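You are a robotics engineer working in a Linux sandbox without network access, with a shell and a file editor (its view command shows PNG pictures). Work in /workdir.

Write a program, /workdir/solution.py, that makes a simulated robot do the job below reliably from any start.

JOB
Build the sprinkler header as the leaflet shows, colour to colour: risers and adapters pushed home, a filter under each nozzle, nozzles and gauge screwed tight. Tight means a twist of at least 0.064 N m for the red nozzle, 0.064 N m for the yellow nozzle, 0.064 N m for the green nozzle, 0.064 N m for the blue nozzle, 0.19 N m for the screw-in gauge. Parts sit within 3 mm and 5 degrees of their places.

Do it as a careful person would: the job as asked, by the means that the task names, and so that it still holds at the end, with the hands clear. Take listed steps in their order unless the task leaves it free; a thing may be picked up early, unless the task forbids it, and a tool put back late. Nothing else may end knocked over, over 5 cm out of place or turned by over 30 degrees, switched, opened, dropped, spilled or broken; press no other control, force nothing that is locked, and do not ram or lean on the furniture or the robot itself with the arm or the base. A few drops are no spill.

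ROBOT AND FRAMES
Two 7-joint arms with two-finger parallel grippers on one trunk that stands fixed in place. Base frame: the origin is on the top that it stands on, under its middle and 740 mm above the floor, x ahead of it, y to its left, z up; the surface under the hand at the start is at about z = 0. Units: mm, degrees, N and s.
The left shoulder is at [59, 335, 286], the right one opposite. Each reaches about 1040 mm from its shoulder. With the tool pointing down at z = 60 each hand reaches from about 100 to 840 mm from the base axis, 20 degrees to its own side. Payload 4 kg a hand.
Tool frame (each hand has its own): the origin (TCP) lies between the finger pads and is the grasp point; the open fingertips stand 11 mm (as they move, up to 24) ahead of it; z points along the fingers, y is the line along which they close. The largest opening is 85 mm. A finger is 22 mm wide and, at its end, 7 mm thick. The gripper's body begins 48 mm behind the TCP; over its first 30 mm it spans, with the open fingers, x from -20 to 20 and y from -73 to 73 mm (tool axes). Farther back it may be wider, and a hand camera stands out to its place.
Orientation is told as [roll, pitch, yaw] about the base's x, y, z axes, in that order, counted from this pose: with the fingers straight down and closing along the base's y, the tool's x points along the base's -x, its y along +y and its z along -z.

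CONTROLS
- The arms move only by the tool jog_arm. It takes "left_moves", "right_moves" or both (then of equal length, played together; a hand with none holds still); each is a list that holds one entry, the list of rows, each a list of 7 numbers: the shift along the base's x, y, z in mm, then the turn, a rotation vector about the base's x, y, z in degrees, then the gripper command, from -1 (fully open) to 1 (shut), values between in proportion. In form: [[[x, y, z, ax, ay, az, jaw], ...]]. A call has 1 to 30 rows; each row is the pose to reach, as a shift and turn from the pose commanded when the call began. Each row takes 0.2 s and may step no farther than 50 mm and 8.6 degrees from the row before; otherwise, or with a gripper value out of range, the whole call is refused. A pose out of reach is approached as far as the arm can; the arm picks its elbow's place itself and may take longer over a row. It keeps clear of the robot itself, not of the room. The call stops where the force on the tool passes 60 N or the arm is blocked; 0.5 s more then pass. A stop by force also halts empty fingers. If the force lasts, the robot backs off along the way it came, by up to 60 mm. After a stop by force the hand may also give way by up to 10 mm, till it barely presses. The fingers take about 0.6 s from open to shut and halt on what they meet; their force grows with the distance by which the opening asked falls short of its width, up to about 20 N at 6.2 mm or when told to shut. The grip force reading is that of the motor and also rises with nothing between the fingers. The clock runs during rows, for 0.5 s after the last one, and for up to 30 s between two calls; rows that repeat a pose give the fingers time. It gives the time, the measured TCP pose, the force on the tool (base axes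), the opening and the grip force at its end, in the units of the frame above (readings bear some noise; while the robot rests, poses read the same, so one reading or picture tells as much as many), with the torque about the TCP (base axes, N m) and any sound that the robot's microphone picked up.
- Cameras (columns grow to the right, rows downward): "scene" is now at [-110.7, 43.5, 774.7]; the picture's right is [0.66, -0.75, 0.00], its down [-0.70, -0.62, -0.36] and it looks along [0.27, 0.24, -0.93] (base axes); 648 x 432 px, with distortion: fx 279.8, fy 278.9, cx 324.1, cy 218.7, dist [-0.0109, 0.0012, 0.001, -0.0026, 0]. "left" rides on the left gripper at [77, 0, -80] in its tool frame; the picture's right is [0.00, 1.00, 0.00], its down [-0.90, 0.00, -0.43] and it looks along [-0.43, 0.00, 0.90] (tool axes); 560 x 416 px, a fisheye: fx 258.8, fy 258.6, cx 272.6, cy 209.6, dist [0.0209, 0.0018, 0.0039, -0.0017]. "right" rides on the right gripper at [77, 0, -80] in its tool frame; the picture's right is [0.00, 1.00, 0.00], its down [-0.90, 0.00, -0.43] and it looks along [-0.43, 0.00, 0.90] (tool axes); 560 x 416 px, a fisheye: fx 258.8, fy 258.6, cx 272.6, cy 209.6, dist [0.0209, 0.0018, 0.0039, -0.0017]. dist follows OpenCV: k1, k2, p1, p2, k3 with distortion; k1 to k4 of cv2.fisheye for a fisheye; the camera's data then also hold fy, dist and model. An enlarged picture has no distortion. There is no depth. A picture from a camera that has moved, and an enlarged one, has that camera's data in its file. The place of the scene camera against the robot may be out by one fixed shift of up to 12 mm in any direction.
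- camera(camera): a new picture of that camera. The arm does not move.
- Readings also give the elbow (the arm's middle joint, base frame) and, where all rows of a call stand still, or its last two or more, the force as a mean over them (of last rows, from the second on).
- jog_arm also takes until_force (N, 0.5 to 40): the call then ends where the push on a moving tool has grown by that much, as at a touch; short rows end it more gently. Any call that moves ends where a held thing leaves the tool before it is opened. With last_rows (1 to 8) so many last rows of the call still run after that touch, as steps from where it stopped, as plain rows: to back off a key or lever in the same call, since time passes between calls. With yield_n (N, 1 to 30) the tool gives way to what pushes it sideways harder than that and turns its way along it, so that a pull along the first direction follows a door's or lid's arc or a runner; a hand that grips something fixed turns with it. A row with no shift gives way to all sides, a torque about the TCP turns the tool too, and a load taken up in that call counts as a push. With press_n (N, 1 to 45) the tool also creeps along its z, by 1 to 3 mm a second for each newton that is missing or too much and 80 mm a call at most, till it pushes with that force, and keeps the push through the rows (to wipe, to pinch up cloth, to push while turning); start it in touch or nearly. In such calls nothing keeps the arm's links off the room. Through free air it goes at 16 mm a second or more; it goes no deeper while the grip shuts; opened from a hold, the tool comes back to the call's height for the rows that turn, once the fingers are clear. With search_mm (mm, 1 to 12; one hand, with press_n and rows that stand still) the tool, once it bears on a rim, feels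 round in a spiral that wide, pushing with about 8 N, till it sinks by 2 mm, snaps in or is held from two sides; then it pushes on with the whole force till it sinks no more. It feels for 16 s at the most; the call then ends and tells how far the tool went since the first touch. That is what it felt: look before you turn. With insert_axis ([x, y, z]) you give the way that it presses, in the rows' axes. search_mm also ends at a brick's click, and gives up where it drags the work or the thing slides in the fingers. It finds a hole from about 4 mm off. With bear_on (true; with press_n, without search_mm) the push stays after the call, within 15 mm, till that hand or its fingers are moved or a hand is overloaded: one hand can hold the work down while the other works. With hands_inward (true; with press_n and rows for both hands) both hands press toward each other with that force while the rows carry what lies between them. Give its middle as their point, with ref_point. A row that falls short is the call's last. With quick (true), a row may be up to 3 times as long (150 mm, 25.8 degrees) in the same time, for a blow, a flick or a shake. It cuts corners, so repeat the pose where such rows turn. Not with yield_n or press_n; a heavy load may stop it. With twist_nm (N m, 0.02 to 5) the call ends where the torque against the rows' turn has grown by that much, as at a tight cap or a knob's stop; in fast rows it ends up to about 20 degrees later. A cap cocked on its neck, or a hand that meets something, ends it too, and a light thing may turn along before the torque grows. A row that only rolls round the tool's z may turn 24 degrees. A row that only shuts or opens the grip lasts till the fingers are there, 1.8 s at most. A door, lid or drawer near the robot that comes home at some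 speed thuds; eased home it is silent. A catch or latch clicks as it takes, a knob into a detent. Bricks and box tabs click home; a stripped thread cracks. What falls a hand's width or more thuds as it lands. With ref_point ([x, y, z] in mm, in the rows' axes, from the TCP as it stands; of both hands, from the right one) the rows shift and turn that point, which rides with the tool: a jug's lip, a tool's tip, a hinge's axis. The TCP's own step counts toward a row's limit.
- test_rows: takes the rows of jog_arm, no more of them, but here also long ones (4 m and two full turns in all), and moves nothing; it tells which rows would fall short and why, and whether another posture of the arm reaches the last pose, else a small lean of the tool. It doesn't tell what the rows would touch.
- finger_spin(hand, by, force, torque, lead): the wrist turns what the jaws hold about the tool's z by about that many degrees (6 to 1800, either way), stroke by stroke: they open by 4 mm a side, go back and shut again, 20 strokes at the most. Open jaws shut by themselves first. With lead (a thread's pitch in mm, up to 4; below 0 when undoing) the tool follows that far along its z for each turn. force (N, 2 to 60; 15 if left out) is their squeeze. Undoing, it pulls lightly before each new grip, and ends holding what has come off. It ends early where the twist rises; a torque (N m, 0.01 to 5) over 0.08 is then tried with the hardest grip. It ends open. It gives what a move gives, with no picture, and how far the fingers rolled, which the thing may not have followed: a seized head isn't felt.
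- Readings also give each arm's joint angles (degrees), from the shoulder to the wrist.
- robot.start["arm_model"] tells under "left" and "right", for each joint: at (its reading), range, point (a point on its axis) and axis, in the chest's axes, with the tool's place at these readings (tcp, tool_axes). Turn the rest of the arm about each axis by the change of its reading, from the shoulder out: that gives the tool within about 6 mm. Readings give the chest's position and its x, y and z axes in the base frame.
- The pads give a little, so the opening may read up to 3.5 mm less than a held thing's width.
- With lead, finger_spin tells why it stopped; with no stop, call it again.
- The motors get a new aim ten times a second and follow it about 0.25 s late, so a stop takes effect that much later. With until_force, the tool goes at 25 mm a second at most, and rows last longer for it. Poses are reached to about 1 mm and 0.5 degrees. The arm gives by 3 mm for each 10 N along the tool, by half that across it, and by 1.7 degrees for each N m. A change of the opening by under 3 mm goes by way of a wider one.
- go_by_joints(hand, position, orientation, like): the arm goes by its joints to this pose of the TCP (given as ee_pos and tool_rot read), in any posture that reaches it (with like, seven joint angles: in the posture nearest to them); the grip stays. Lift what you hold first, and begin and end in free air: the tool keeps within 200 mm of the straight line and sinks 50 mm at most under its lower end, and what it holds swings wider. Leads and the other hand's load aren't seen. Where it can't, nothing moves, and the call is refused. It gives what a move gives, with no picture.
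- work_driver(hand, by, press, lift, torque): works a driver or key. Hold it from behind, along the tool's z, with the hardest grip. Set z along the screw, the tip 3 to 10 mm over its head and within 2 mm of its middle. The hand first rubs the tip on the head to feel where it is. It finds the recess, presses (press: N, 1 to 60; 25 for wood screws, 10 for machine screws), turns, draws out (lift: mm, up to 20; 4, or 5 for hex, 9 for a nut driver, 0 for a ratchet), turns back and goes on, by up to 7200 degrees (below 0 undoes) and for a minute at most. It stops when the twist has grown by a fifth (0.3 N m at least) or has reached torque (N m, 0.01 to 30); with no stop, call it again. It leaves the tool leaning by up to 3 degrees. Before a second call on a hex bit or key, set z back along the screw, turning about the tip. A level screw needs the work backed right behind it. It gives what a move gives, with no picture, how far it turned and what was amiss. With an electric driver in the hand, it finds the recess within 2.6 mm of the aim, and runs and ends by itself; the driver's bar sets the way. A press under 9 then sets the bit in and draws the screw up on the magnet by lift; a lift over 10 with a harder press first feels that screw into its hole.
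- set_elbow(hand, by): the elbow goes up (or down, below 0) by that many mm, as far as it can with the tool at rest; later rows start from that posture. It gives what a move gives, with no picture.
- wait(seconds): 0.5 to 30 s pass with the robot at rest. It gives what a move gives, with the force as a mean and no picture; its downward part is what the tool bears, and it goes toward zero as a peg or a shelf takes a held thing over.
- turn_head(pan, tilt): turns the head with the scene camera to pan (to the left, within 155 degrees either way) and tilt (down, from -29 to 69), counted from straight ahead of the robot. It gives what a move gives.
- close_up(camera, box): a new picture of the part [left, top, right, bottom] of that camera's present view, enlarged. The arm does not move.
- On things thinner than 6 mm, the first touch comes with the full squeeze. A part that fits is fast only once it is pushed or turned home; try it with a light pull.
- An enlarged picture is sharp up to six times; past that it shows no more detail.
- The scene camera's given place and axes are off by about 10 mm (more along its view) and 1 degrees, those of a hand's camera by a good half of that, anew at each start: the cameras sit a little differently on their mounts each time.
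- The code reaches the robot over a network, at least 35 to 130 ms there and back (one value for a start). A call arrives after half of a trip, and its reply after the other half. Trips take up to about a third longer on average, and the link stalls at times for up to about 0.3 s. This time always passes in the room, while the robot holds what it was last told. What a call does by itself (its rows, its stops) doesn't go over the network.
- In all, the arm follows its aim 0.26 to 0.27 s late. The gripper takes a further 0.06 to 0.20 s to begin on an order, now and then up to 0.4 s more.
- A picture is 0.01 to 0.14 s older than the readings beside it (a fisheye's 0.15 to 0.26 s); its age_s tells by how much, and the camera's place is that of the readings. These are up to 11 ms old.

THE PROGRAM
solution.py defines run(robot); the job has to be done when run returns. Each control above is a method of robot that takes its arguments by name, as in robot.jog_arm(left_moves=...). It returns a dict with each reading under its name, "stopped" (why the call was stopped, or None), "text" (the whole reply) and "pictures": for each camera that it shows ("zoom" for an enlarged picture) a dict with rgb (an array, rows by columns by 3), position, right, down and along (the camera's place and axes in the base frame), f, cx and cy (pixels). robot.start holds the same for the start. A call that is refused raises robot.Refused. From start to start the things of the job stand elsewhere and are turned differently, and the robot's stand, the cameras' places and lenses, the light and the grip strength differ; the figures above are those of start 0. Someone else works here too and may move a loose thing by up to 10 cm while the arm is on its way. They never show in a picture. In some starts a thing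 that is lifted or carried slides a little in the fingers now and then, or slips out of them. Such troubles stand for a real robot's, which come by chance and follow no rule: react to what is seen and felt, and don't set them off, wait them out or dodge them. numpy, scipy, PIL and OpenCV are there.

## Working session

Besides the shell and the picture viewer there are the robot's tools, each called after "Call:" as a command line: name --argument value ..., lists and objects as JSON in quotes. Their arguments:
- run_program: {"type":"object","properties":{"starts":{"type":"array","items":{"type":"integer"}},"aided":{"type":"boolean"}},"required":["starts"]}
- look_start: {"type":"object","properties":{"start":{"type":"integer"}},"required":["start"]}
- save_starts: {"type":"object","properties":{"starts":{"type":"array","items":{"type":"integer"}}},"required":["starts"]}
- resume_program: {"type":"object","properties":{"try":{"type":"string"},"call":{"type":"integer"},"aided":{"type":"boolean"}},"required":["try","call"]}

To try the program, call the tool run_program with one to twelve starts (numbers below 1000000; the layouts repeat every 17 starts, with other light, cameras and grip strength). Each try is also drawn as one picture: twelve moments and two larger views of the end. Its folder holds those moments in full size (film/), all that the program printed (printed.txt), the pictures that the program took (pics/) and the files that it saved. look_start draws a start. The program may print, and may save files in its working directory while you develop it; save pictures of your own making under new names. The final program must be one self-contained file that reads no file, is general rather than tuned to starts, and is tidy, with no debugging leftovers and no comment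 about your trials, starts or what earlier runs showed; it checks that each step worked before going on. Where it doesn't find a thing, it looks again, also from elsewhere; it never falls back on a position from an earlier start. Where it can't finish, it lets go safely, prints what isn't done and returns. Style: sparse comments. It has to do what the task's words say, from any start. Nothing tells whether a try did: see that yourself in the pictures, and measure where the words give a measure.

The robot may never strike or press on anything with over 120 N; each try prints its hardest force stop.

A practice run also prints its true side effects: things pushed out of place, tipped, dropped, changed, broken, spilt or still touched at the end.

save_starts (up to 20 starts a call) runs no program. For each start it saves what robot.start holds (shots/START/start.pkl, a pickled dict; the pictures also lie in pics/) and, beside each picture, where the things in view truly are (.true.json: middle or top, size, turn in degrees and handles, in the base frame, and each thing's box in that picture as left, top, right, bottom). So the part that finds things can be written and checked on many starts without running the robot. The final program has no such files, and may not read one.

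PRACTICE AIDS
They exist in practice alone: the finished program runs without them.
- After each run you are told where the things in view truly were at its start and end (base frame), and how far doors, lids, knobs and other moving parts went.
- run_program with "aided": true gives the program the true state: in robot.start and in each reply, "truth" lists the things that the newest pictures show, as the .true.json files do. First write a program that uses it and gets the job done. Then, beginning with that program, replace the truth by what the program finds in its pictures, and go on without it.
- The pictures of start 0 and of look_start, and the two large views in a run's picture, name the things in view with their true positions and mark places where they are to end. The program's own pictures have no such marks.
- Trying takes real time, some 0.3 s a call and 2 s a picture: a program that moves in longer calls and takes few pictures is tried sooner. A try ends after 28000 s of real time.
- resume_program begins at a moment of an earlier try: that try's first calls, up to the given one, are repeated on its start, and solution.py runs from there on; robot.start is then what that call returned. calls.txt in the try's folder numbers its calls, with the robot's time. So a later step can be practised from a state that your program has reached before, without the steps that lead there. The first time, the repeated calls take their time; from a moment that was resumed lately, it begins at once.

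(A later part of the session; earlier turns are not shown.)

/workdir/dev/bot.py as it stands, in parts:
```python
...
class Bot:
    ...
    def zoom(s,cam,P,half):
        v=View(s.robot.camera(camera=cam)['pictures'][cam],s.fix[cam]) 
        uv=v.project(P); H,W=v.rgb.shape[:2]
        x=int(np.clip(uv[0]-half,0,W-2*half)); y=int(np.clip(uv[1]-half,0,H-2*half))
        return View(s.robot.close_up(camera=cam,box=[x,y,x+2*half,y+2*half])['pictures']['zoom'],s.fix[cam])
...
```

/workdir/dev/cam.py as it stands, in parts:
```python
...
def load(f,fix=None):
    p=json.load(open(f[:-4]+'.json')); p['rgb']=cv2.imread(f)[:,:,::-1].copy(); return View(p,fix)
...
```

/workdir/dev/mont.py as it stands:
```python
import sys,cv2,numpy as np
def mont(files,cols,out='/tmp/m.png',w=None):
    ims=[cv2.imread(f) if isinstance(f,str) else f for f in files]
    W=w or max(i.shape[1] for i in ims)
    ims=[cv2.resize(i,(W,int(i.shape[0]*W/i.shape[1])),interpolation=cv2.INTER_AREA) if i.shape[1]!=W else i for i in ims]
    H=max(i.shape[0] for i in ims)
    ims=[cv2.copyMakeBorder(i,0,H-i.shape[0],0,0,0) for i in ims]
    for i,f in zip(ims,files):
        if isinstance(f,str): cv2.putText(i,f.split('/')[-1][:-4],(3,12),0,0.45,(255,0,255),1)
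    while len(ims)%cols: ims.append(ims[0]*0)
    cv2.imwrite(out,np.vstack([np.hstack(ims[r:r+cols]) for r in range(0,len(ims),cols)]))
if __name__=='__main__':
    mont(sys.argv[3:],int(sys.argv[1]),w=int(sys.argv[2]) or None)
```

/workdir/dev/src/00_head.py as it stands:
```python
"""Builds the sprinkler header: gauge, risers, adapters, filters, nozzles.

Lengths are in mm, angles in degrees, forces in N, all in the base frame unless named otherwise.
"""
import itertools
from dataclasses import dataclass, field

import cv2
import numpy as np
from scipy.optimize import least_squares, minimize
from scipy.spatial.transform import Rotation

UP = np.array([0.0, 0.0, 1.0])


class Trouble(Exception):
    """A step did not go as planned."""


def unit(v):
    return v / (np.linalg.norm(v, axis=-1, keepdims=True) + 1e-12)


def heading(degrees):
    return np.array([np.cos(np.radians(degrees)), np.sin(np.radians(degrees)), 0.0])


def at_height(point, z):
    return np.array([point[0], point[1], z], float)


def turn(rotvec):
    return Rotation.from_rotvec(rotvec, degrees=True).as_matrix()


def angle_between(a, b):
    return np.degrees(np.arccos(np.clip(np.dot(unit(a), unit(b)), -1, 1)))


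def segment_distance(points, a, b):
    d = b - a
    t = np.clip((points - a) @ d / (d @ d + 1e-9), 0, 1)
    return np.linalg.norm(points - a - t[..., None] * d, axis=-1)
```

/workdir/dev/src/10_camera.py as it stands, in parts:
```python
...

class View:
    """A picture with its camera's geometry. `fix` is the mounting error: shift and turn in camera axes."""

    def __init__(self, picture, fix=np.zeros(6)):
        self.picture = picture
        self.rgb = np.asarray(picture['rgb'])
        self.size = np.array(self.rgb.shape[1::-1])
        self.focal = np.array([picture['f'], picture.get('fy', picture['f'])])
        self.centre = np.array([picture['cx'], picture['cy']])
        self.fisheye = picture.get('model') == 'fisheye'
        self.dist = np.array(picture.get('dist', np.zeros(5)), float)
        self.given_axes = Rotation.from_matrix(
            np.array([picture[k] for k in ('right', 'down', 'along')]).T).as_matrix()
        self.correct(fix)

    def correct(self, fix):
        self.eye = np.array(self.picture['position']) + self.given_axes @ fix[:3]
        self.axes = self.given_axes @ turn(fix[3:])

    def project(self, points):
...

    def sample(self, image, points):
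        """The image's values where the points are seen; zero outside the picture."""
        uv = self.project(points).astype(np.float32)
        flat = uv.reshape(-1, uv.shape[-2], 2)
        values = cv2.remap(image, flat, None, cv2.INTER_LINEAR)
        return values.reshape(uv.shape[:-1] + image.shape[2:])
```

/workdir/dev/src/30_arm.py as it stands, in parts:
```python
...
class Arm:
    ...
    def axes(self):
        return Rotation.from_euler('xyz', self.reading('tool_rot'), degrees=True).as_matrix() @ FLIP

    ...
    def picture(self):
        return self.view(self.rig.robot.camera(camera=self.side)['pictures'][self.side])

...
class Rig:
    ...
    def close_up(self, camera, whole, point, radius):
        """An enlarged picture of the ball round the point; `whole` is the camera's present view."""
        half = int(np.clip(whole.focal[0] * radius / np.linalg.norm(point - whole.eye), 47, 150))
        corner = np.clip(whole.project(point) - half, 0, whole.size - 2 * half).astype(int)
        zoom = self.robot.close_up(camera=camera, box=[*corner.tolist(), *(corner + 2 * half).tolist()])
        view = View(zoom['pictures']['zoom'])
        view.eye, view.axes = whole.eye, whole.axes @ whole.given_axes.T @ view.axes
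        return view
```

View /tmp/m.png

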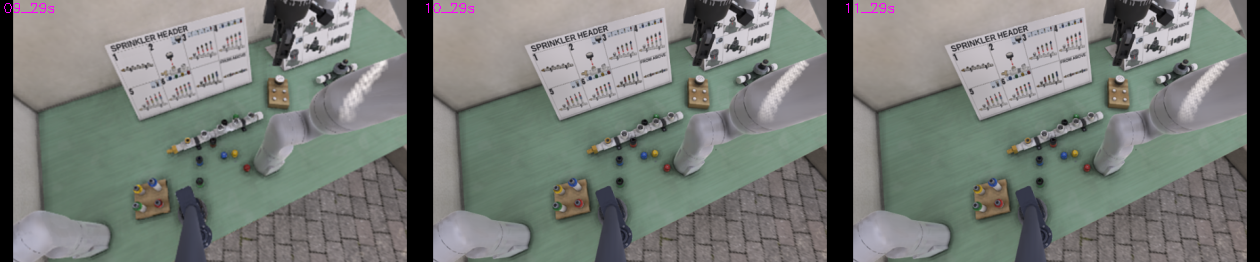

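```bash
cd /workdir
python3 - <<'E'
p='dev/src/10_camera.py'; s=open(p).read()
a=s.index("    def sample(self")
s=s[:a]+'''    def pixels_per_mm(self, point):
        return self.focal[0] / np.linalg.norm(point - self.eye)

    def shows(self, points, margin=4):
        uv = self.project(points)
        inside = ((uv > margin) & (uv < self.size - margin)).all(-1)
        return inside & (unit(points - self.eye) @ self.axes[:, 2] > 0.47)

    @cached_property
    def edges(self):
        """Edge direction as a doubled angle, with a strength that levels off towards one."""
        image = cv2.GaussianBlur(np.sqrt(self.rgb.astype(np.float32) + 8), (0, 0), 1.0)
        gx, gy = (cv2.Scharr(image, -1, *order, scale=1 / 32) for order in ((1, 0), (0, 1)))
        xx, yy, xy = (gx * gx).sum(2), (gy * gy).sum(2), (gx * gy).sum(2)
        size = np.sqrt(xx + yy) + 1e-6
        return np.dstack([xx - yy, 2 * xy]) / (size * (size + 0.25))[..., None]

    @cached_property
    def paints(self):
        """For each paint, how well each pixel agrees with it; the bench serves to balance the colours."""
        image = self.rgb.astype(np.float32)
        pixels = image[::4, ::4].reshape(-1, 3)
        red, green, blue = pixels.T
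        bench = pixels[(green > 1.07 * red) & (green > 1.02 * blue) & (green < 1.9 * red) & (green > 60) & (green < 235)]
        if len(bench) > 200:
            image *= BENCH_COLOUR / np.median(bench, 0)
        hue, saturation, value = cv2.split(cv2.cvtColor(image / 255, cv2.COLOR_RGB2HSV))

        def within(x, low, high, soft):
            return np.clip(np.minimum(x - low, high - x) / soft + 0.5, 0, 1)

        return {name: within((hue - h + 180) % 360, 180 - spread, 180 + spread, 8)
                * within(saturation, *s, 0.08) * within(value, *v, 0.1)
                for name, (h, spread, s, v) in PAINTS.items()}


def lookup(image, pixels):
    """The image's values at an array of pixels; zero outside it."""
    flat = pixels.astype(np.float32).reshape(-1, pixels.shape[-2], 2)
    return cv2.remap(image, flat, None, cv2.INTER_LINEAR).reshape(pixels.shape[:-1] + image.shape[2:])


'''
s=s.replace('''class View:''','''BENCH_COLOUR = np.float32([128, 160, 132])
# hue, its spread, range of saturation, range of value
PAINTS = {
    'red': (0, 14, (0.42, 2), (0.2, 9)),
    'yellow': (50, 11, (0.5, 2), (0.3, 9)),
    'green': (132, 28, (0.42, 2), (0.2, 9)),
    'blue': (215, 20, (0.42, 2), (0.25, 9)),
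    'black': (0, 200, (-1, 0.5), (-1, 0.4)),
    'white': (0, 200, (-1, 0.13), (0.5, 9)),
    'grey': (0, 200, (-1, 0.17), (0.25, 9)),
    'brass': (38, 14, (0.4, 2), (0.25, 9)),
    'bench': (125, 35, (0.12, 0.4), (0.35, 9)),
}


class View:''',1)
open(p,'w').write(s)
p='dev/src/00_head.py'; s=open(p).read()
s=s.replace("from dataclasses import dataclass, field\n","from dataclasses import dataclass, field, replace\nfrom functools import cached_property\n")
open(p,'w').write(s)
E
cat > dev/src/20_vision.py <<'E'
# ---------------------------------------------------------------- finding things

@dataclass(frozen=True)
class Shape:
    """Stacked cylinders (from, to, radius, paint), and circles (height, radius) drawn on their ends."""
    bands: tuple
    circles: tuple = ()

    @property
    def length(self):
        return self.bands[-1][1]

    @property
    def radius(self):
        return max(band[2] for band in self.bands)

    def hidden(self, points, eye):
        """Whether the shape itself hides points from the eye, all in its own frame."""
        d = eye - points
        d[:, 2] += 1e-6
        nearest = -(points[:, :2] * d[:, :2]).sum(1) / ((d[:, :2] ** 2).sum(1) + 1e-9)
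        hidden = np.zeros(len(points), bool)
        for low, high, radius, _ in self.bands:
            enter, leave = np.sort((np.array([[low + 0.1], [high - 0.1]]) - points[:, 2]) / d[:, 2], 0)
            t = np.clip(nearest, np.maximum(enter, 0), leave)
            hidden |= (leave > 0) & (np.linalg.norm(points[:, :2] + t[:, None] * d[:, :2], axis=1) < radius - 0.1)
        return hidden

    def contours(self, eye):
        """Visible edge points and short steps along the edges."""
        rims = {(z, radius) for low, high, radius, _ in self.bands for z in (low, high)}
        rims = [(z, r) for z, r in rims if z > 0 or self.bands[0][0] == 0]
        points, steps = [], []
        for z, radius in [*rims, *self.circles]:
            a = np.linspace(0, 2 * np.pi, int(radius * 3) + 8, endpoint=False)
            points.append(np.c_[radius * np.cos(a), radius * np.sin(a), z + 0 * a])
            steps.append(np.c_[-np.sin(a), np.cos(a), 0 * a] * 2 * np.pi * radius / len(a))
        for (low, high, radius, _), side in itertools.product(self.bands, (-1, 1)):
            if np.hypot(*eye[:2]) > radius:
                a = np.arctan2(eye[1], eye[0]) + side * np.arccos(radius / np.hypot(*eye[:2]))
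                z = np.arange(low + 1, high, 2)
                points.append(np.c_[radius * np.cos(a) + 0 * z, radius * np.sin(a) + 0 * z, z])
                steps.append(np.tile(2 * UP, (len(z), 1)))
        points, steps = np.vstack(points), np.vstack(steps)
        seen = ~self.hidden(points, eye)
        return points[seen], steps[seen]

    def patches(self, eye):
        """For each paint, visible points on the surface and the area that each shows to the eye."""
        found = {}
        for low, high, radius, paint in self.bands:
            a, f = (x.ravel() for x in np.meshgrid(np.radians(np.arange(0, 360, 24)), (0.2, 0.5, 0.8)))
            out = np.c_[np.cos(a), np.sin(a), 0 * a]
            disc = out * radius * np.sqrt(f)[:, None]
            points = np.vstack([out * radius + np.outer(low + f * (high - low), UP), disc + low * UP, disc + high * UP])
            normals = np.vstack([out * 2 * (high - low), 0 * out - radius * UP, 0 * out + radius * UP])
            area = (normals * unit(eye - points)).sum(1) * np.pi * radius / len(a)
            seen = (area > 0) & ~self.hidden(points, eye)
            if paint and seen.any():
                found.setdefault(paint, []).append(np.c_[points[seen], area[seen]])
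        return {paint: np.vstack(rows) for paint, rows in found.items()}


@dataclass
class Match:
    foot: np.ndarray
    axis: np.ndarray
    edge: float
    paint: float

    @property
    def score(self):
        return self.edge + self.paint


def frame_along(axis):
    side = unit(np.cross(axis, [0.0, 1.0, 0.0] if abs(axis[1]) < 0.8 else [1.0, 0.0, 0.0]))
    return np.array([side, np.cross(axis, side), axis]).T


def compare(view, shape, foot, axis, shifts):
    """How well edges and paints agree with the shape, for each shift of its image in pixels."""
    frame = frame_along(axis)
    eye = (view.eye - foot) @ frame
    points, steps = shape.contours(eye)
    pixels = view.project(foot + points @ frame.T)
    du, dv = (view.project(foot + (points + 0.01 * steps) @ frame.T) - pixels).T
    length = np.hypot(du, dv) + 1e-9
    weights = np.c_[dv * dv - du * du, -2 * du * dv] / length[:, None] / length.sum()
    edge = np.einsum('knc,nc->k', lookup(view.edges, pixels + shifts[:, None]), weights)
    paint, total = np.zeros(len(shifts)), 1e-9
    for name, rows in shape.patches(eye).items():
        weight = rows[:, 3] / np.sqrt(rows[:, 3].sum())
        paint += lookup(view.paints[name], view.project(foot + rows[:, :3] @ frame.T) + shifts[:, None]) @ weight
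        total += weight.sum()
    return edge, paint / total


def square_grid(reach, step):
    line = np.arange(-np.ceil(reach / step), np.ceil(reach / step) + 1) * step
    return np.stack(np.meshgrid(line, line), -1).reshape(-1, 2)


def match(view, shape, foot, reach, axis=UP, normal=UP):
    """The shape's best place within reach of a guess, in the plane through the guess with this normal."""
    pixels = reach * view.pixels_per_mm(foot)
    coarse = max(1.0, pixels / 40)
    for span, step, paint_weight in ((pixels, coarse, 1.0), (2.5 * coarse, 0.6, 0.3), (0.6, 0.15, 0.0)):
        shifts = square_grid(span, step)
        edge, paint = compare(view, shape, foot, axis, shifts)
        best = np.argmax(edge + paint_weight * paint)
        top = foot + axis * (shape.length if axis[2] > 0.7 else shape.length / 2)
        ray = view.ray(view.project(top) + shifts[best])
        foot = foot + view.eye + ray * ((top - view.eye) @ normal) / (ray @ normal) - top
    return Match(foot, axis, edge[best], paint[best])


SOCKET_TOP, PITCH = 62.5, 70.0
SOCKET = Shape(((SOCKET_TOP - 1, SOCKET_TOP, 14.0, None),), ((SOCKET_TOP, 10.8),))
PORT = Shape(((60.6, 61.6, 11.2, None),), ((61.6, 6.9),))
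# paint, weight, height, places along and across the manifold; it is measured from its middle towards the brass end
MANIFOLD_MARKS = (
    ('white', 1.0, 42, [(s, t) for s in range(-190, 181, 12) if abs(abs(s) - 105) > 14 for t in (-9, 9)]),
    ('black', 0.6, 45, [(s, t) for s in (-105, 105) for t in (-8, 0, 8)]),
    ('brass', 0.6, 40, [(s, t) for s in (195, 203, 211) for t in (-5, 5)]),
    ('bench', 1.0, 28, [(s, t) for s in range(-190, 200, 20) for t in (-30, 30)] + [(-215, 0)]))


def find_manifold(view, around, reach, bearings):
    """(score, middle, bearing of the brass end) where the manifold's paints fit best."""
    cell, border = 4.0, 60
    nx, ny = (int(r / cell) for r in reach)
    x, y = np.meshgrid(*(around[i] + cell * np.arange(-n - border, n + border) for i, n in enumerate((nx, ny))),
                       indexing='ij')
    maps = [lookup(view.paints[paint], view.project(np.dstack([x, y, z + 0 * x])))
            for paint, _, z, _ in MANIFOLD_MARKS]
    found = []
    for bearing in bearings:
        score = 0
        for layer, (_, weight, _, places) in zip(maps, MANIFOLD_MARKS):
            offsets = np.array(places) @ np.array([heading(bearing), heading(bearing + 90)])[:, :2]
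            for i, j in np.rint(offsets / cell).astype(int) + border:
                score = score + layer[i:i + 2 * nx, j:j + 2 * ny] * (weight / len(places))
        i, j = np.add(np.unravel_index(score.argmax(), score.shape), border)
        found.append((score.max(), np.array([x[i, j], y[i, j], 0.0]), bearing))
    return max(found, key=lambda item: item[0])


def outlets(middle, bearing):
    """Where the gauge's port and the four sockets stand on the bench, from the brass end on."""
    return middle + np.outer(np.arange(2, -3, -1) * PITCH, heading(bearing))


def calibrate(views, middle, bearing):
    """The mounting error of a camera and the manifold's place, from pictures of the outlets; None if unsure."""
    shapes = [PORT] + 4 * [SOCKET]
    guesses = [outlets(*find_manifold(view, middle, (50, 50), [bearing])[1:]) for view in views]
    prior = np.array([8, 8, 8, 0.8, 0.8, 0.8, 50, 50, 10])
    start = np.r_[np.zeros(6), middle[:2], bearing]

    def errors(x):
        places = outlets(at_height(x[6:8], 0), x[8])
        for view in views:
            view.correct(x[:6])
        misses = [(view.project(places[i] + shapes[i].length * UP) - pixel) / view.pixels_per_mm(places[i])
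                  for view, i, pixel in sightings]
        return np.r_[np.ravel(misses), 0.15 * (x - start) / prior]

    x = start
    for reach in (14, 4, 2):
        sightings = []
        for view, places in zip(views, guesses):
            for i, (shape, place) in enumerate(zip(shapes, places)):
                top = place + shape.length * UP
                if view.shows(top, 25) and angle_between(view.eye - top, UP) < 48:
                    found = match(view, shape, place, reach)
                    if found.edge > 0.25:
                        sightings.append((view, i, view.project(found.foot + shape.length * UP)))
        if len(sightings) < 8:
            return None
        x = least_squares(errors, x, loss='soft_l1' if reach > 4 else 'cauchy', f_scale=0.3).x
        guesses = len(views) * [outlets(at_height(x[6:8], 0), x[8])]
    misses = np.linalg.norm(errors(x)[:-len(x)].reshape(-1, 2), axis=1)
    if (misses < 0.6).sum() >= max(8, 0.7 * len(misses)):
        return x[:6], at_height(x[6:8], 0), x[8], misses


E
cat > dev/data.py <<'E'
import pickle,sys,glob; sys.path.insert(0,'/workdir'); sys.path.insert(0,'/workdir/dev')
import os
_ns={}; exec(''.join(open(f).read() for f in sorted(glob.glob('/workdir/dev/src/*.py'))),globals())
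np.set_printoptions(precision=2,suppress=True,linewidth=200)
from mont import mont
M=pickle.load(open('/workdir/dev/manifolds.pkl','rb')); LAY=pickle.load(open('/workdir/dev/layouts.pkl','rb'))
SETS={14:'016',16:'016',0:'017',2:'017',3:'017',4:'017',7:'017',10:'017',15:'017'}
def views(s,fixes=None):
    k,log=pickle.load(open(f'/workdir/runs/{SETS[s]}_start{s}/data.pkl','rb')); out={}
    for tag,side,p,A,pic in log:
        if p is None: out[side,tag]=View(pic); continue
        if tag[-1]=='z':
            w=out[side,tag[:-1]]; v=View(pic); v.eye,v.axes=w.eye,w.axes@w.given_axes.T@v.axes
        else: v=View({**pic,'position':p+A@[77,0,-80]},fixes[s,side][0] if fixes else np.zeros(6))
        out[side,tag]=v
    return out
E
cat > /tmp/t.py <<'E'
exec(open('/workdir/dev/data.py').read()); import time
F={}
for s in SETS:
    V=views(s)
    for side in ('left','right'):
        t=time.time(); r=calibrate([V[side,t] for t in('mid','calA','calB')],np.array([*M[s][:2],0]),90.)
        if r is None: print(s,side,'fail'); continue
        F[s,side]=r[:3]; print(s,side,r[0],r[1][:2],round(r[2],2),len(r[3]),'med %.2f max %.2f'%(np.median(r[3]),r[3].max()),round(time.time()-t,1))
pickle.dump(F,open('/workdir/dev/fixes.pkl','wb'))
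E
python3 /tmp/t.py
```

```text
14 left fail
14 right fail
16 left [ 0.09 -3.23  1.6  -0.09 -0.16  0.16] [250.28 379.78] 89.98 14 med 0.26 max 2.57 1.4
16 right fail
0 left fail
0 right fail
2 left fail
2 right fail
3 left [-1.64 -5.49  5.2   0.22 -0.26  0.02] [249.85 279.28] 90.12 14 med 0.22 max 3.61 1.5
3 right fail
4 left [ 7.56  2.19 -9.11  0.12 -0.88  0.63] [299.85 329.21] 89.28 14 med 0.22 max 2.78 1.2
4 right fail
7 left fail
7 right fail
10 left fail
10 right fail
15 left fail
15 right fail
```

```bash
cd /workdir; cat > /tmp/t.py <<'E'
exec(open('/workdir/dev/data.py').read())
V=views(7); out=[]
for side in ('left','right'):
  for t in ('mid','calA','calB'):
    v=V[side,t]; sc,m,b=find_manifold(v,np.array([*M[7][:2],0]),(50,50),[90.]); im=v.rgb[:,:,::-1].copy(); r=[]
    for sh,p in zip([PORT]+4*[SOCKET],outlets(m,b)):
        f=match(v,sh,p,14); r.append((f.foot[:2].round(1).tolist(),round(f.edge,2)))
        for q in v.project(f.foot+sh.contours(v.eye-f.foot)[0]).round().astype(int): 
            if 0<=q[0]<560 and 0<=q[1]<416: im[q[1],q[0]]=(255,0,255)
    print(side,t,round(sc,2),m,str(r).replace('np.float64','')); out.append(im[60:330,60:500])
mont(out,3,w=600)
E
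python3 /tmp/t.py
```

```text
left mid 2.89 [252. -12.   0.] [([254.8, 123.4], (0.66)), ([256.0, 52.5], (0.54)), ([255.2, -16.8], (0.7)), ([256.1, -89.5], (0.71)), ([254.8, -159.1], (0.71))]
left calA 2.52 [252. -12.   0.] [([250.3, 130.4], (0.64)), ([250.1, 56.8], (0.71)), ([249.5, -15.4], (0.7)), ([250.5, -86.1], (0.73)), ([248.2, -157.6], (0.31))]
left calB 2.69 [248. -20.   0.] [([244.6, 121.4], (0.73)), ([243.2, 51.0], (0.64)), ([241.8, -23.0], (0.66)), ([244.1, -94.1], (0.72)), ([242.9, -166.1], (0.56))]
right mid 2.93 [260. -12.   0.] [([257.7, 121.3], (0.61)), ([259.2, 55.2], (0.65)), ([256.0, -17.2], (0.62)), ([255.0, -85.3], (0.65)), ([254.4, -152.3], (0.67))]
right calA 2.26 [260. -16.   0.] [([260.4, 119.7], (0.64)), ([257.8, 52.5], (0.59)), ([257.4, -15.8], (0.7)), ([256.4, -82.7], (0.7)), ([255.6, -149.7], (0.77))]
right calB 2.79 [252. -12.   0.] [([249.9, 125.5], (0.67)), ([249.7, 56.0], (0.69)), ([249.1, -11.8], (0.68)), ([248.5, -79.7], (0.64)), ([249.5, -174.1], (0.42))]
```

View /tmp/m.png

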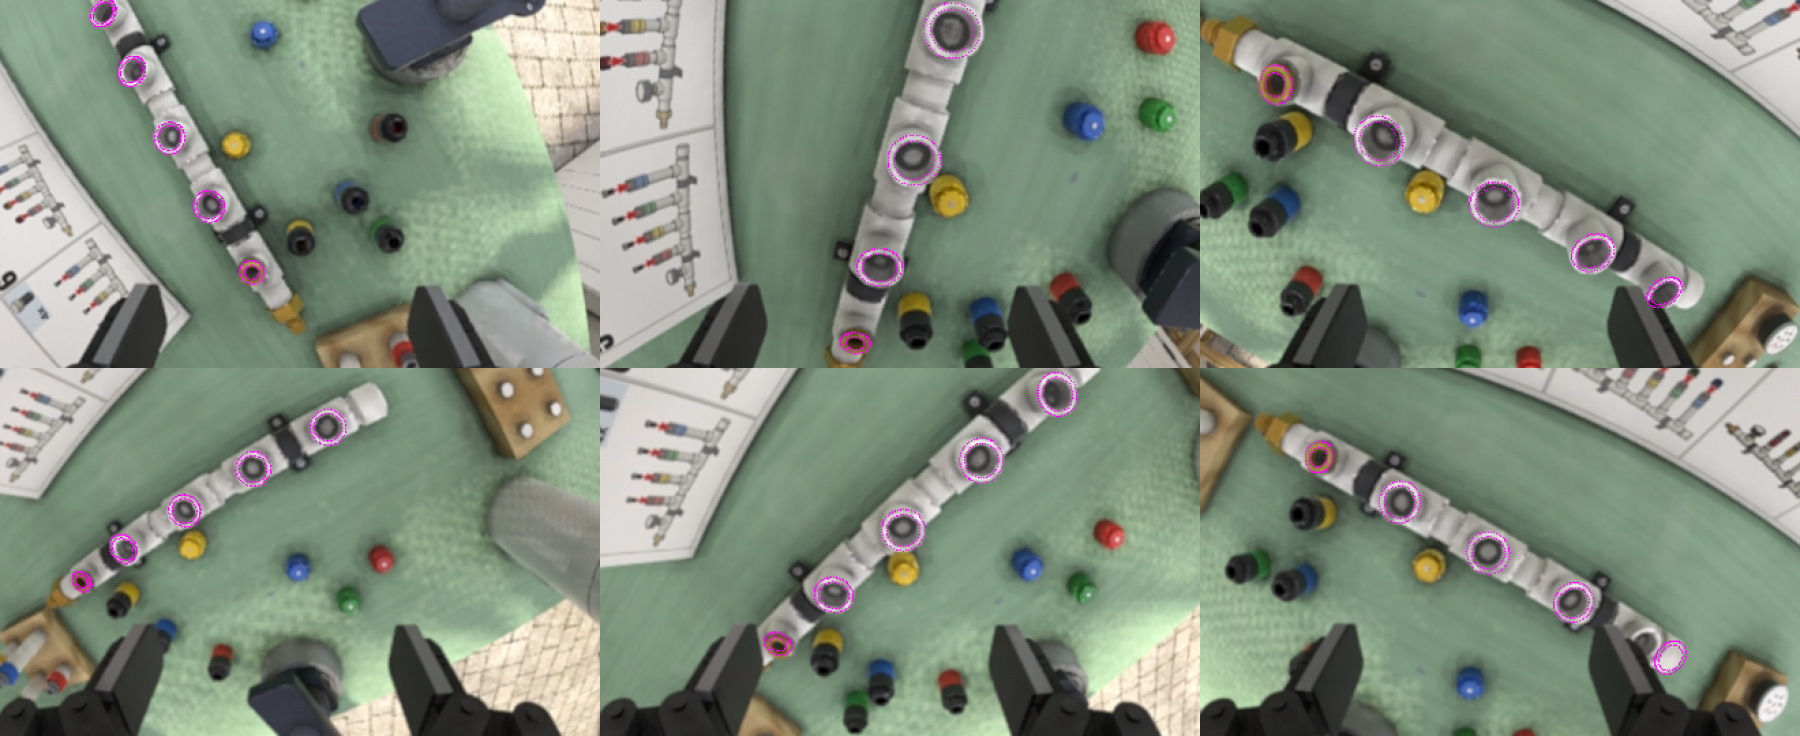

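```bash
cd /workdir; python3 - <<'E'
p='dev/src/10_camera.py'; s=open(p).read()
a=s.index("    @cached_property\n    def edges"); b=s.index("    @cached_property\n    def paints")
s=s[:a]+'''    @cached_property
    def edges(self):
        """Edge direction as a doubled angle, then the slope of brightness; both level off towards one."""
        image = cv2.GaussianBlur(np.sqrt(self.rgb.astype(np.float32) + 8), (0, 0), 0.9)
        gx, gy = (cv2.Scharr(image, -1, *order, scale=1 / 32) for order in ((1, 0), (0, 1)))
        xx, yy, xy = (gx * gx).sum(2), (gy * gy).sum(2), (gx * gy).sum(2)
        size = np.sqrt(xx + yy) + 1e-6
        slope = np.dstack([gx.mean(2), gy.mean(2)])
        return (np.dstack([xx - yy, 2 * xy]) / (size * (size + 0.25))[..., None],
                slope / (np.linalg.norm(slope, axis=2, keepdims=True) + 0.25))

'''+s[b:]
open(p,'w').write(s)
p='dev/src/20_vision.py'; s=open(p).read()
s=s.replace('''    """Stacked cylinders (from, to, radius, paint), and circles (height, radius) drawn on their ends."""''','''    """Stacked cylinders (from, to, radius, paint), and circles (height, radius, 1 if lighter inside else -1)."""''')
a=s.index("    def contours"); b=s.index("        for (low, high, radius, _), side")
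s=s[:a]+'''    def contours(self, eye):
        """Visible points on the outline and short steps along it."""
        rims = {(z, radius) for low, high, radius, _ in self.bands for z in (low, high)}
        points, steps = map(list, zip(*(circle_points(*rim) for rim in rims)))
'''+s[b:]
s=s.replace('''@dataclass(frozen=True)
class Shape:''','''def circle_points(z, radius, sense=1):
    a = sense * np.linspace(0, 2 * np.pi, int(radius * 3) + 14, endpoint=False)
    step = sense * 2 * np.pi * radius / len(a)
    return np.c_[radius * np.cos(a), radius * np.sin(a), z + 0 * a], step * np.c_[-np.sin(a), np.cos(a), 0 * a]


@dataclass(frozen=True)
class Shape:''')
s=s.replace('''    edge: float
    paint: float

    @property
    def score(self):
        return self.edge + self.paint
''','''    edge: float
    paint: float
    ring: float
''')
a=s.index("def compare"); b=s.index("def square_grid")
s=s[:a]+'''def compare(view, shape, foot, axis, shifts):
    """How well outline, paints and circles agree with the picture, for each shift of their image in pixels."""
    frame = frame_along(axis)
    eye = (view.eye - foot) @ frame
    scores = np.zeros((3, len(shifts)))

    def trace(points, steps):
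        pixels = view.project(foot + points @ frame.T)
        du, dv = (view.project(foot + (points + 0.01 * steps) @ frame.T) - pixels).T
        return pixels + shifts[:, None], du, dv, np.hypot(du, dv) + 1e-9

    pixels, du, dv, length = trace(*shape.contours(eye))
    weights = np.c_[dv * dv - du * du, -2 * du * dv] / length[:, None] / length.sum()
    scores[0] = np.einsum('knc,nc->k', lookup(view.edges[0], pixels), weights)
    patches = shape.patches(eye)
    total = sum(np.sqrt(rows[:, 3].sum()) for rows in patches.values())
    for name, rows in patches.items():
        pixels = view.project(foot + rows[:, :3] @ frame.T) + shifts[:, None]
        scores[1] += lookup(view.paints[name], pixels) @ rows[:, 3] / np.sqrt(rows[:, 3].sum()) / total
    for circle in shape.circles if eye[2] > shape.length else ():
        pixels, du, dv, length = trace(*circle_points(*circle))
        weights = np.c_[dv, -du] / length.sum() / len(shape.circles)
        scores[2] += np.einsum('knc,nc->k', lookup(view.edges[1], pixels), weights)
    return scores


'''+s[b:]
s=s.replace('''    for span, step, paint_weight in ((pixels, coarse, 1.0), (2.5 * coarse, 0.6, 0.3), (0.6, 0.15, 0.0)):
        shifts = square_grid(span, step)
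        edge, paint = compare(view, shape, foot, axis, shifts)
        best = np.argmax(edge + paint_weight * paint)
''','''    for span, step, weights in ((pixels, coarse, (0.5, 1, 1)), (2.5 * coarse, 0.6, (0.5, 0.3, 1)), (0.6, 0.15, (0.3, 0, 1))):
        shifts = square_grid(span, step)
        scores = compare(view, shape, foot, axis, shifts)
        best = np.argmax(weights @ scores)
''').replace("Match(foot, axis, edge[best], paint[best])","Match(foot, axis, *scores[:, best])")
s=s.replace("((SOCKET_TOP, 10.8),))","((SOCKET_TOP, 10.8, -1), (SOCKET_TOP, 14.0, 1)))").replace("((61.6, 6.9),))","((61.6, 6.9, -1),))").replace("found.edge > 0.25","found.ring > 0.25")
s=s.replace("    if (misses < 0.6).sum() >= max(8, 0.7 * len(misses)):\n        return x[:6], at_height(x[6:8], 0), x[8], misses","    return x[:6], at_height(x[6:8], 0), x[8], misses, [i for _,i,_ in sightings]")
open(p,'w').write(s)
E
cat > /tmp/t.py <<'E'
exec(open('/workdir/dev/data.py').read()); import time
F={}
for s in SETS:
    V=views(s)
    for side in ('left','right'):
        t=time.time(); r=calibrate([V[side,t] for t in('mid','calA','calB')],np.array([*M[s][:2],0]),90.)
        if r is None: print(s,side,'fail'); continue
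        F[s,side]=r[:3]; print(s,side,r[0],r[1][:2],round(r[2],2),' '.join('%s%.1f'%('P' if i==0 else '',m) for m,i in zip(r[3],r[4])))
pickle.dump(F,open('/workdir/dev/fixes.pkl','wb'))
E
python3 /tmp/t.py
```

```text
14 left [-2.28  0.57 -4.42 -0.24 -0.2  -0.17] [ 250.   -220.14] 90.14 P0.3 0.3 0.6 1.3 0.2 P0.3 0.2 0.3 P0.3 0.4 0.1 0.9
14 right [-2.79 -4.26  0.94 -0.07  0.17  0.38] [ 249.86 -219.73] 89.79 P0.2 0.6 0.4 0.8 0.2 P1.0 0.2 0.3 0.1 0.2 P0.7 0.3 0.2 0.2 0.1
16 left [-0.18 -2.54  1.97  0.14 -0.07  0.07] [250.18 379.79] 90.09 P0.5 0.2 0.9 0.2 P0.7 0.7 0.2 0.2 0.3 P0.3 0.1 0.2 0.1 0.1
16 right [-1.2   4.61  4.74 -0.11 -0.37  0.07] [250.28 380.01] 89.67 P0.8 0.2 1.1 0.4 0.1 1.1 0.6 0.1 0.0 P0.2 0.3 0.4 0.2 0.3
0 left [-3.89  1.26  0.82 -0.31  0.08  0.07] [300.45 229.57] 89.78 P0.1 1.0 0.0 0.0 P0.2 0.4 0.0 0.3 0.7 P0.1 0.1 0.3 0.1 0.4
0 right [-1.3  -5.47  4.5  -0.26 -0.08 -0.21] [300.52 229.38] 89.98 0.2 0.1 0.9 0.1 0.2 0.0 0.1 0.2 P0.1 0.1 0.2 0.2 0.2
2 left [ 0.98 -0.05 11.61 -0.49  0.3  -0.41] [249.84  79.96] 90.16 P0.2 0.0 0.2 0.7 0.2 0.4 0.0 0.3 P0.4 0.1 0.2 0.3 0.2
2 right [-1.99 -0.72  8.12  0.64  0.12  0.25] [249.68  80.13] 89.93 P0.8 0.2 0.2 0.1 0.1 0.3 0.4 0.1 0.2 P0.2 0.0 0.0 0.1 0.4
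3 left [-1.45 -4.97  5.24  0.44 -0.33 -0.18] [249.99 279.37] 90.33 P0.3 0.3 0.3 0.2 P0.5 0.2 0.2 0.0 0.2 P0.9 0.1 0.4 0.2 0.9
3 right [ 1.   -2.98  2.38 -0.54 -0.5   0.03] [250.93 278.81] 89.59 P0.8 0.8 0.4 0.1 0.3 0.9 0.1 0.1 0.2 P0.1 0.5 0.3 0.3 0.1
4 left [ 6.36  1.98 -8.77  0.09 -0.51  0.23] [299.72 329.29] 89.78 P0.6 0.1 0.5 0.2 P0.4 0.3 0.2 0.1 0.1 P0.5 0.3 0.1 0.1 0.1
4 right [10.46 -0.9  13.25 -1.09 -0.48  0.9 ] [301.06 329.01] 88.86 P0.3 0.1 0.2 0.2 0.1 0.5 0.7 0.2 0.0 P0.3 0.1 0.5 0.3 0.9
7 left [ 0.42 -3.74  3.27  0.57  0.39 -0.85] [249.95 -20.59] 90.62 P0.9 0.1 0.8 1.2 0.6 P0.2 0.4 0.1 0.1 P0.4 0.4 0.4 0.1
7 right [ 1.73  8.   -7.26  1.24  1.43 -1.52] [250.59 -19.25] 91.38 P0.7 0.3 0.2 0.8 0.2 P0.4 0.6 0.5 0.1 1.1 P1.4 0.2 0.0 0.4 0.3
10 left [-3.09  0.16  2.61  0.78  0.7  -0.85] [250.09 129.74] 90.81 P0.6 0.2 0.7 0.6 1.0 P0.1 0.2 0.1 0.1 P0.3 0.0 0.5 0.1 0.2
10 right [ 2.26 -2.91  2.9  -0.58  0.54 -0.17] [249.99 130.27] 90.32 P0.3 0.6 0.3 0.3 0.6 0.3 0.1 0.2 0.0 P0.0 0.2 0.3 0.4 0.6
15 left [-3.49 -2.77 -2.1  -0.44 -0.27 -0.17] [ 250.18 -120.42] 89.97 P0.3 0.9 0.2 0.2 0.7 P0.3 0.7 0.0 P0.2 0.1 0.2 0.2
15 right [ 1.81 -1.82  4.33 -0.1   0.99  0.13] [ 249.74 -119.99] 89.73 P0.2 0.7 0.1 0.2 0.4 P0.2 0.2 0.2 0.0 0.4 P0.4 0.5 0.0 0.0 0.1
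```

```bash
cd /workdir; python3 - <<'E'
p='dev/src/10_camera.py'; s=open(p).read()
s=s.replace('''    """A picture with its camera's geometry. `fix` is the mounting error: shift and turn in camera axes."""

    def __init__(self, picture, fix=np.zeros(6)):
        self.picture = picture
''','''    """A picture with its camera's geometry; an enlarged one names the `whole` view that it is part of."""

    def __init__(self, picture, fix=np.zeros(6), whole=None):
''')
s=s.replace('''        self.correct(fix)

    def correct(self, fix):
        self.eye = np.array(self.picture['position']) + self.given_axes @ fix[:3]
        self.axes = self.given_axes @ turn(fix[3:])
''','''        self.mount = whole.mount if whole else (np.array(picture['position']), self.given_axes)
        self.correct(fix)

    def correct(self, fix):
        """Allows for the camera's mounting error: a shift and a turn in its own axes."""
        position, axes = self.mount
        self.fix = fix
        self.eye = position + axes @ fix[:3]
        self.axes = turn(axes @ fix[3:]) @ self.given_axes
''')
open(p,'w').write(s)
p='dev/src/30_arm.py'; s=open(p).read()
a=s.index("        view = View(zoom['pictures']['zoom'])")
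s=s[:a]+"        return View(zoom['pictures']['zoom'], whole.fix, whole)\n\n\n"
open(p,'w').write(s)
p='dev/data.py'; s=open(p).read()
s=s.replace("v=View(pic); v.eye,v.axes=w.eye,w.axes@w.given_axes.T@v.axes","v=View(pic,w.fix,w)")
open(p,'w').write(s)
E
cat > /tmp/t.py <<'E'
exec(open('/workdir/dev/data.py').read()); import time
F={}
for s in SETS:
    V=views(s)
    for side in ('left','right'):
        t=time.time(); r=calibrate([V[side,t] for t in('calAz','calBz','calA','calB','mid')],np.array([*M[s][:2],0]),90.)
        if r is None: print(s,side,'fail'); continue
        F[s,side]=r[:3]; print(s,side,r[0],r[1][:2],round(r[2],2),' '.join('%s%.1f'%('P' if i==0 else '',m) for m,i in zip(r[3],r[4])))
pickle.dump(F,open('/workdir/dev/fixes.pkl','wb'))
# plain vs zoom
for s in (7,4,16):
  V=views(s,F)
  for side in ('left','right'):
    o=[]
    for t in ('calA','calB'):
      for i,p in enumerate(outlets(*F[s,side][1:])):
        if i and V[side,t+'z'].shows(p+62*UP,50):
            a,b=(match(V[side,t+k],SOCKET,p,2) for k in ('','z')); o.append((a.foot-b.foot)@V[side,t].axes[:,:2])
    print(s,side,np.array(o).round(2).tolist())
E
python3 /tmp/t.py
```

```text
14 left [-2.78  0.82 -4.72 -0.15 -0.1  -0.38] [ 250.18 -220.19] 90.4 P1.2 0.5 0.5 P1.0 0.3 0.3 P0.8 0.7 0.4 P0.5 0.7 0.3 1.1 P0.2 0.6 0.8 1.1 0.2
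14 right [-3.89 -4.    0.76  0.    0.42  0.27] [ 249.63 -219.97] 89.97 0.7 0.6 0.6 0.1 0.3 0.6 P0.9 0.6 1.0 0.6 0.3 P0.6 0.5 0.6 0.3 0.1 P0.3 0.5 0.2 0.5 0.1
16 left [-0.39 -3.05  1.99  0.06 -0.04  0.21] [250.29 379.78] 89.95 0.1 0.2 0.4 0.2 0.2 0.5 P0.4 0.8 0.4 0.3 0.2 P0.2 0.3 0.5 0.3 0.2 P0.2 0.5 0.6 0.8
16 right [-0.69  4.11  5.22 -0.15 -0.62  0.34] [250.79 380.2 ] 89.35 0.4 0.3 0.3 0.4 0.7 0.8 1.2 0.4 0.3 0.4 P0.1 0.3 0.3 0.2 0.5 P0.7 0.0 1.2 0.4 0.2
0 left [-4.23  0.7   0.85 -0.43  0.14 -0.07] [300.55 229.63] 89.91 0.3 0.4 0.4 0.2 0.1 0.2 P0.1 0.5 0.3 0.1 0.3 P0.1 0.1 0.5 0.4 0.4 P0.1 1.0 0.1 0.1
0 right [-1.37 -5.8   4.54 -0.28 -0.07 -0.1 ] [300.75 229.2 ] 89.82 0.5 0.5 0.5 0.1 0.3 0.6 0.4 0.2 0.2 0.3 P0.2 0.3 0.5 0.6 0.2 0.1 0.2 0.5 0.1
2 left [ 0.45 -0.14 11.51 -0.46  0.42 -0.58] [249.96  79.98] 90.35 0.4 0.2 0.3 0.2 0.3 0.3 0.6 0.3 0.2 P0.6 0.3 0.6 0.1 0.2 P0.1 0.2 0.3 0.8 0.4
2 right [-2.27 -0.61  8.47  0.76  0.1   0.47] [250.03  80.27] 89.72 0.2 0.6 0.6 0.3 0.2 0.5 1.0 0.6 0.4 0.1 P0.4 0.1 0.1 0.3 0.1 P0.6 0.1 0.1 0.2 0.1
3 left [-1.79 -5.46  5.1   0.33 -0.29 -0.24] [250.03 279.47] 90.45 P1.6 0.1 0.3 0.2 0.2 0.1 0.2 P0.7 0.2 0.4 0.2 0.0 P0.7 0.3 0.6 0.5 0.7 P0.3 0.2 0.4 0.1
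3 right [ 1.08 -2.18  2.88 -0.35 -0.54  0.23] [250.93 278.57] 89.31 1.2 1.1 1.0 0.0 0.1 0.3 1.1 0.2 0.6 0.7 P0.2 0.6 0.2 0.7 0.6 P0.1 0.8 0.6 0.2 0.3
4 left [ 6.1   1.52 -8.91  0.02 -0.45  0.3 ] [299.79 329.22] 89.76 0.2 0.2 0.3 0.3 0.1 0.3 P0.2 0.5 0.4 0.2 0.2 P0.2 0.4 0.4 0.2 0.2 P0.4 0.2 0.4 0.2
4 right [ 9.8  -0.85 13.07 -1.05 -0.38  1.15] [301.44 328.97] 88.62 1.0 0.7 0.4 0.1 0.6 1.5 0.0 0.7 0.5 0.2 P0.4 0.2 0.5 0.5 0.8 P0.8 0.2 0.2 0.2 0.1
7 left [ 1.06 -5.89  3.39  0.01  0.08 -0.51] [249.98 -20.43] 90.2 0.1 0.5 0.5 0.6 0.2 0.4 0.6 0.7 0.4 P0.2 0.5 0.1 0.3 P0.2 1.0 0.1 0.8 0.8
7 right [ 1.1   7.11 -6.79  1.03  1.54 -1.4 ] [250.39 -19.46] 91.21 P0.0 0.1 0.1 0.5 0.6 0.3 0.9 P0.5 0.6 1.0 0.7 0.1 P1.1 0.0 0.5 0.2 0.7 P0.2 0.5 0.2 0.4 0.8
10 left [-3.2  -0.24  2.7   0.7   0.7  -0.83] [250.13 129.79] 90.79 0.3 0.2 0.0 0.1 0.2 0.6 P0.1 0.3 0.1 0.2 P0.3 0.2 0.4 0.2 0.2 P0.7 0.2 0.7 0.6 0.9
10 right [ 1.96 -2.85  3.06 -0.55  0.58 -0.1 ] [249.81 130.1 ] 90.16 0.6 0.4 0.3 0.5 0.3 0.7 0.2 0.6 0.9 0.7 P0.1 0.3 0.1 0.6 0.1 P0.2 0.5 0.2 0.1 0.8
15 left [-3.53 -2.96 -2.19 -0.47 -0.28 -0.27] [ 250.33 -120.35] 90.07 P2.1 0.7 0.5 P1.3 0.2 0.3 P0.3 0.8 0.2 P0.3 0.3 0.1 0.1 P0.3 0.8 0.1 0.2 0.7
15 right [ 1.81 -3.22  4.11 -0.4   1.01  0.31] [ 249.8  -120.27] 89.6 0.9 0.9 0.9 0.3 0.1 0.5 P0.3 0.1 0.3 0.1 0.3 P0.1 0.9 0.5 0.3 0.1 P0.6 0.6 0.6 0.3 0.2
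7 left [[-0.24, -0.71], [-0.43, -0.47], [-0.41, -0.24], [-0.37, -0.37], [-0.06, -0.23], [-0.44, -0.33]]
7 right [[-0.2, -0.46], [-0.7, -0.44], [-0.98, 0.08], [-0.04, -0.41], [-0.28, -0.54], [-0.51, -0.61]]
4 left [[-0.05, -0.44], [-0.16, -0.33], [-0.13, -0.14], [-0.03, -0.25], [-0.29, -0.27], [-0.39, -0.19]]
4 right [[-0.31, -0.64], [-0.35, -0.6], [-0.42, -0.29], [-0.03, -0.25], [-0.43, -0.51], [-0.29, -0.41]]
16 left [[-0.22, -0.67], [0.0, -0.44], [-0.51, -0.23], [-0.14, -0.15], [-0.22, -0.49], [-0.31, -0.43]]
16 right [[-0.32, -0.33], [-0.2, -0.36], [-0.61, -0.19], [-0.04, -0.49], [-0.24, -0.65], [-0.46, -0.57]]
```

```bash
cd /workdir; sed -i "s/self.centre = np.array(\[picture\['cx'\], picture\['cy'\]\])/self.centre = np.array([picture['cx'], picture['cy']]) - 0.5/" dev/src/10_camera.py; cat >> /tmp/t.py <<'E'
V=views(7,F); out=[]
for side in ('left','right'):
  for t in ('calAz','calBz'):
    v=V[side,t]; im=v.rgb[:,:,::-1].copy(); print(v.centre,v.focal)
    for sh,p in zip([PORT]+4*[SOCKET],outlets(*F[7,side][1:])):
        f=match(v,sh,p,3)
        for q in v.project(f.foot+np.vstack([circle_points(*c)[0] for c in sh.circles])).round().astype(int): 
            if 0<=q[0]<560 and 0<=q[1]<560: im[q[1],q[0]]=(255,0,255)
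    out.append(im)
mont(out[1:3],2,w=800)
E
python3 /tmp/t.py | tail -18 | cut -c1-190
```

```text
4 left [ 6.34  1.62 -8.82  0.13 -0.6   0.07] [299.77 329.4 ] 89.93 0.0 0.2 0.1 0.2 0.1 0.1 P0.5 0.4 0.2 0.0 0.1 P0.5 0.3 0.2 0.0 0.0 P0.5 0.2 0.3 0.3
4 right [ 8.92 -2.82 13.21 -1.38 -0.23  0.7 ] [300.99 329.24] 89.21 0.6 0.4 0.2 0.4 0.2 0.9 0.1 0.2 0.3 0.2 P1.5 0.8 0.4 0.3 0.8 P0.1 0.1 0.3 0.1 0.1
7 left [ 0.05 -4.06  3.11  0.62  0.35 -0.86] [250.02 -20.6 ] 90.6 0.2 0.2 0.3 0.2 0.1 0.2 P0.2 0.6 0.3 0.1 P0.5 0.5 0.1 0.2 P1.1 0.1 0.7 1.4 0.5
7 right [ 2.12  6.96 -6.67  1.09  1.25 -1.24] [250.36 -19.64] 90.99 P0.1 0.1 0.1 0.3 0.3 0.1 0.3 P1.0 0.2 0.6 0.8 0.5 P1.1 0.1 0.4 0.1 1.0 P0.4 0.5 0.2 0.6 0.6
10 left [-3.03 -0.15  2.74  0.81  0.55 -0.77] [250.12 129.77] 90.73 0.1 0.1 0.2 0.4 0.1 0.2 P0.1 0.2 0.1 0.1 P0.1 0.0 0.5 0.1 0.3 P0.7 0.3 0.7 0.5 0.9
10 right [ 2.35 -2.57  3.15 -0.39  0.43  0.01] [249.99 130.06] 90.04 0.3 0.2 0.1 0.2 0.1 0.3 0.5 0.2 0.5 0.5 P0.1 0.2 0.2 0.5 0.2 P0.5 0.5 0.2 0.2 0.8
15 left [-3.74 -1.95 -2.38 -0.13 -0.33 -0.39] [ 250.39 -120.36] 90.29 P1.6 0.2 0.1 P0.6 0.1 0.1 P0.8 0.8 0.2 P0.3 0.2 0.1 0.4 P0.1 0.9 0.1 0.2 0.3
15 right [ 1.45 -2.25  4.4  -0.11  0.96  0.16] [ 249.58 -119.98] 89.72 0.4 0.4 0.4 0.2 0.2 0.2 P0.3 0.0 0.2 0.2 0.3 P0.5 0.6 0.2 0.1 0.1 P0.3 0.5 1.3 0.2 0.4
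7 left [[-0.06, -0.36], [0.01, -0.31], [-0.25, -0.2], [-0.15, -0.21], [0.11, -0.0], [-0.27, -0.07]]
7 right [[-0.02, -0.09], [-0.5, -0.13], [-0.72, 0.39], [0.2, -0.14], [0.06, -0.28], [-0.18, -0.22]]
4 left [[0.18, -0.25], [0.01, -0.11], [0.05, -0.05], [0.18, -0.04], [-0.06, -0.06], [-0.19, -0.0]]
4 right [[-0.09, -0.33], [-0.16, -0.38], [-0.1, -0.08], [0.23, 0.02], [-0.22, -0.16], [-0.07, -0.15]]
16 left [[-0.07, -0.39], [0.0, -0.27], [-0.24, -0.09], [0.06, 0.01], [-0.06, -0.22], [-0.15, -0.18]]
16 right [[0.06, -0.03], [0.02, -0.08], [-0.23, 0.05], [0.21, -0.23], [0.08, -0.36], [-0.19, -0.39]]
[275.5 348.3] [488.9 488.9]
[286.3 351.1] [488.3 488.3]
[281.2 358.9] [627.2 627.2]
[281.2 359.6] [634.8 634.8]
```

View /tmp/m.png

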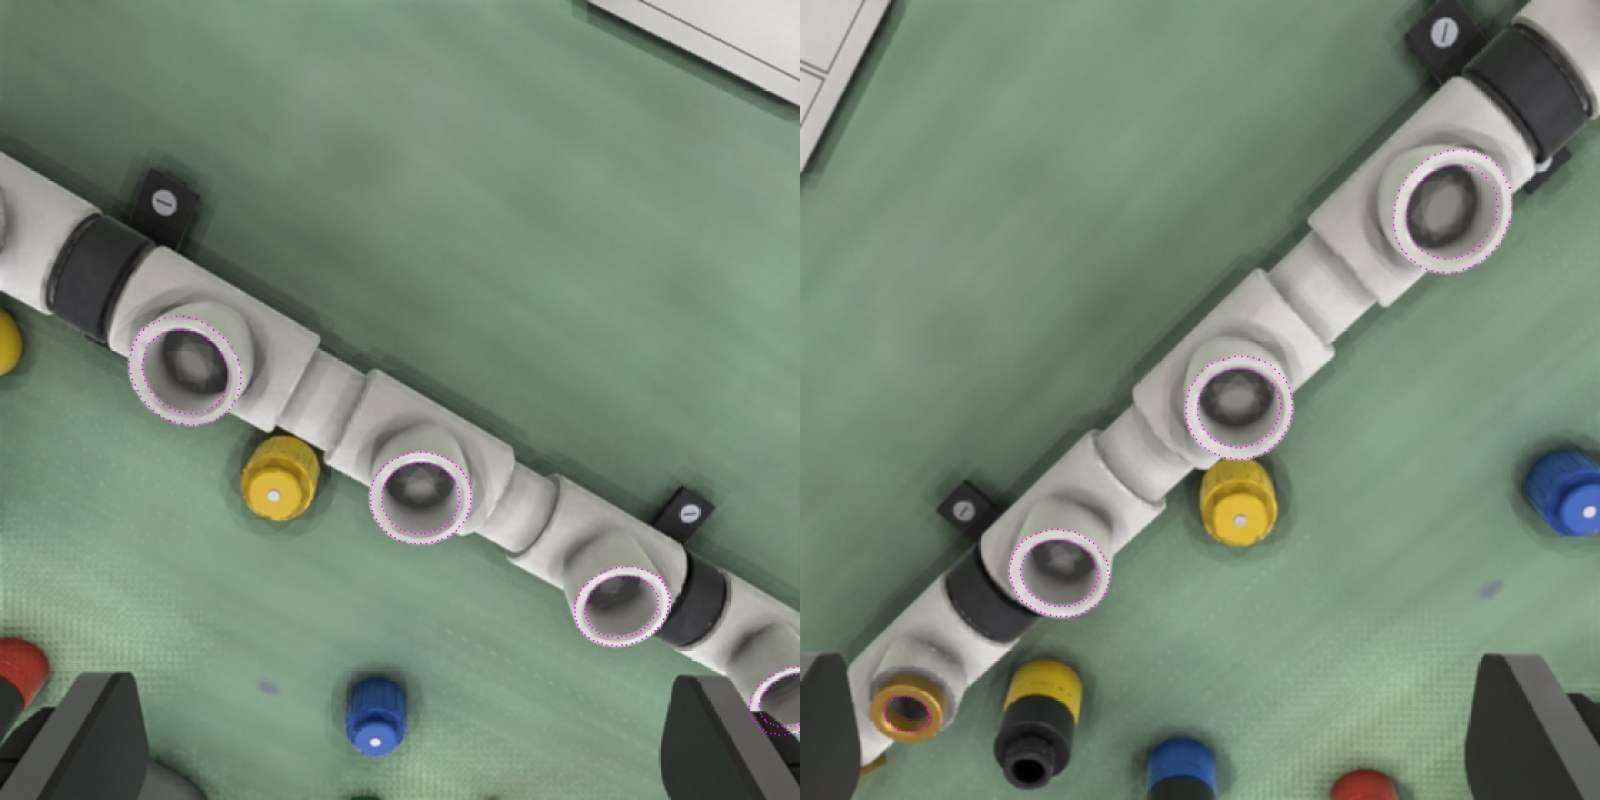

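```bash
cd /workdir; python3 dev/mont.py 8 240 runs/00{4,6,7,8}_start6/pics/*zoom.png runs/01{1,2}_start6/pics/*zoom.png
```

```text
(no output)
```

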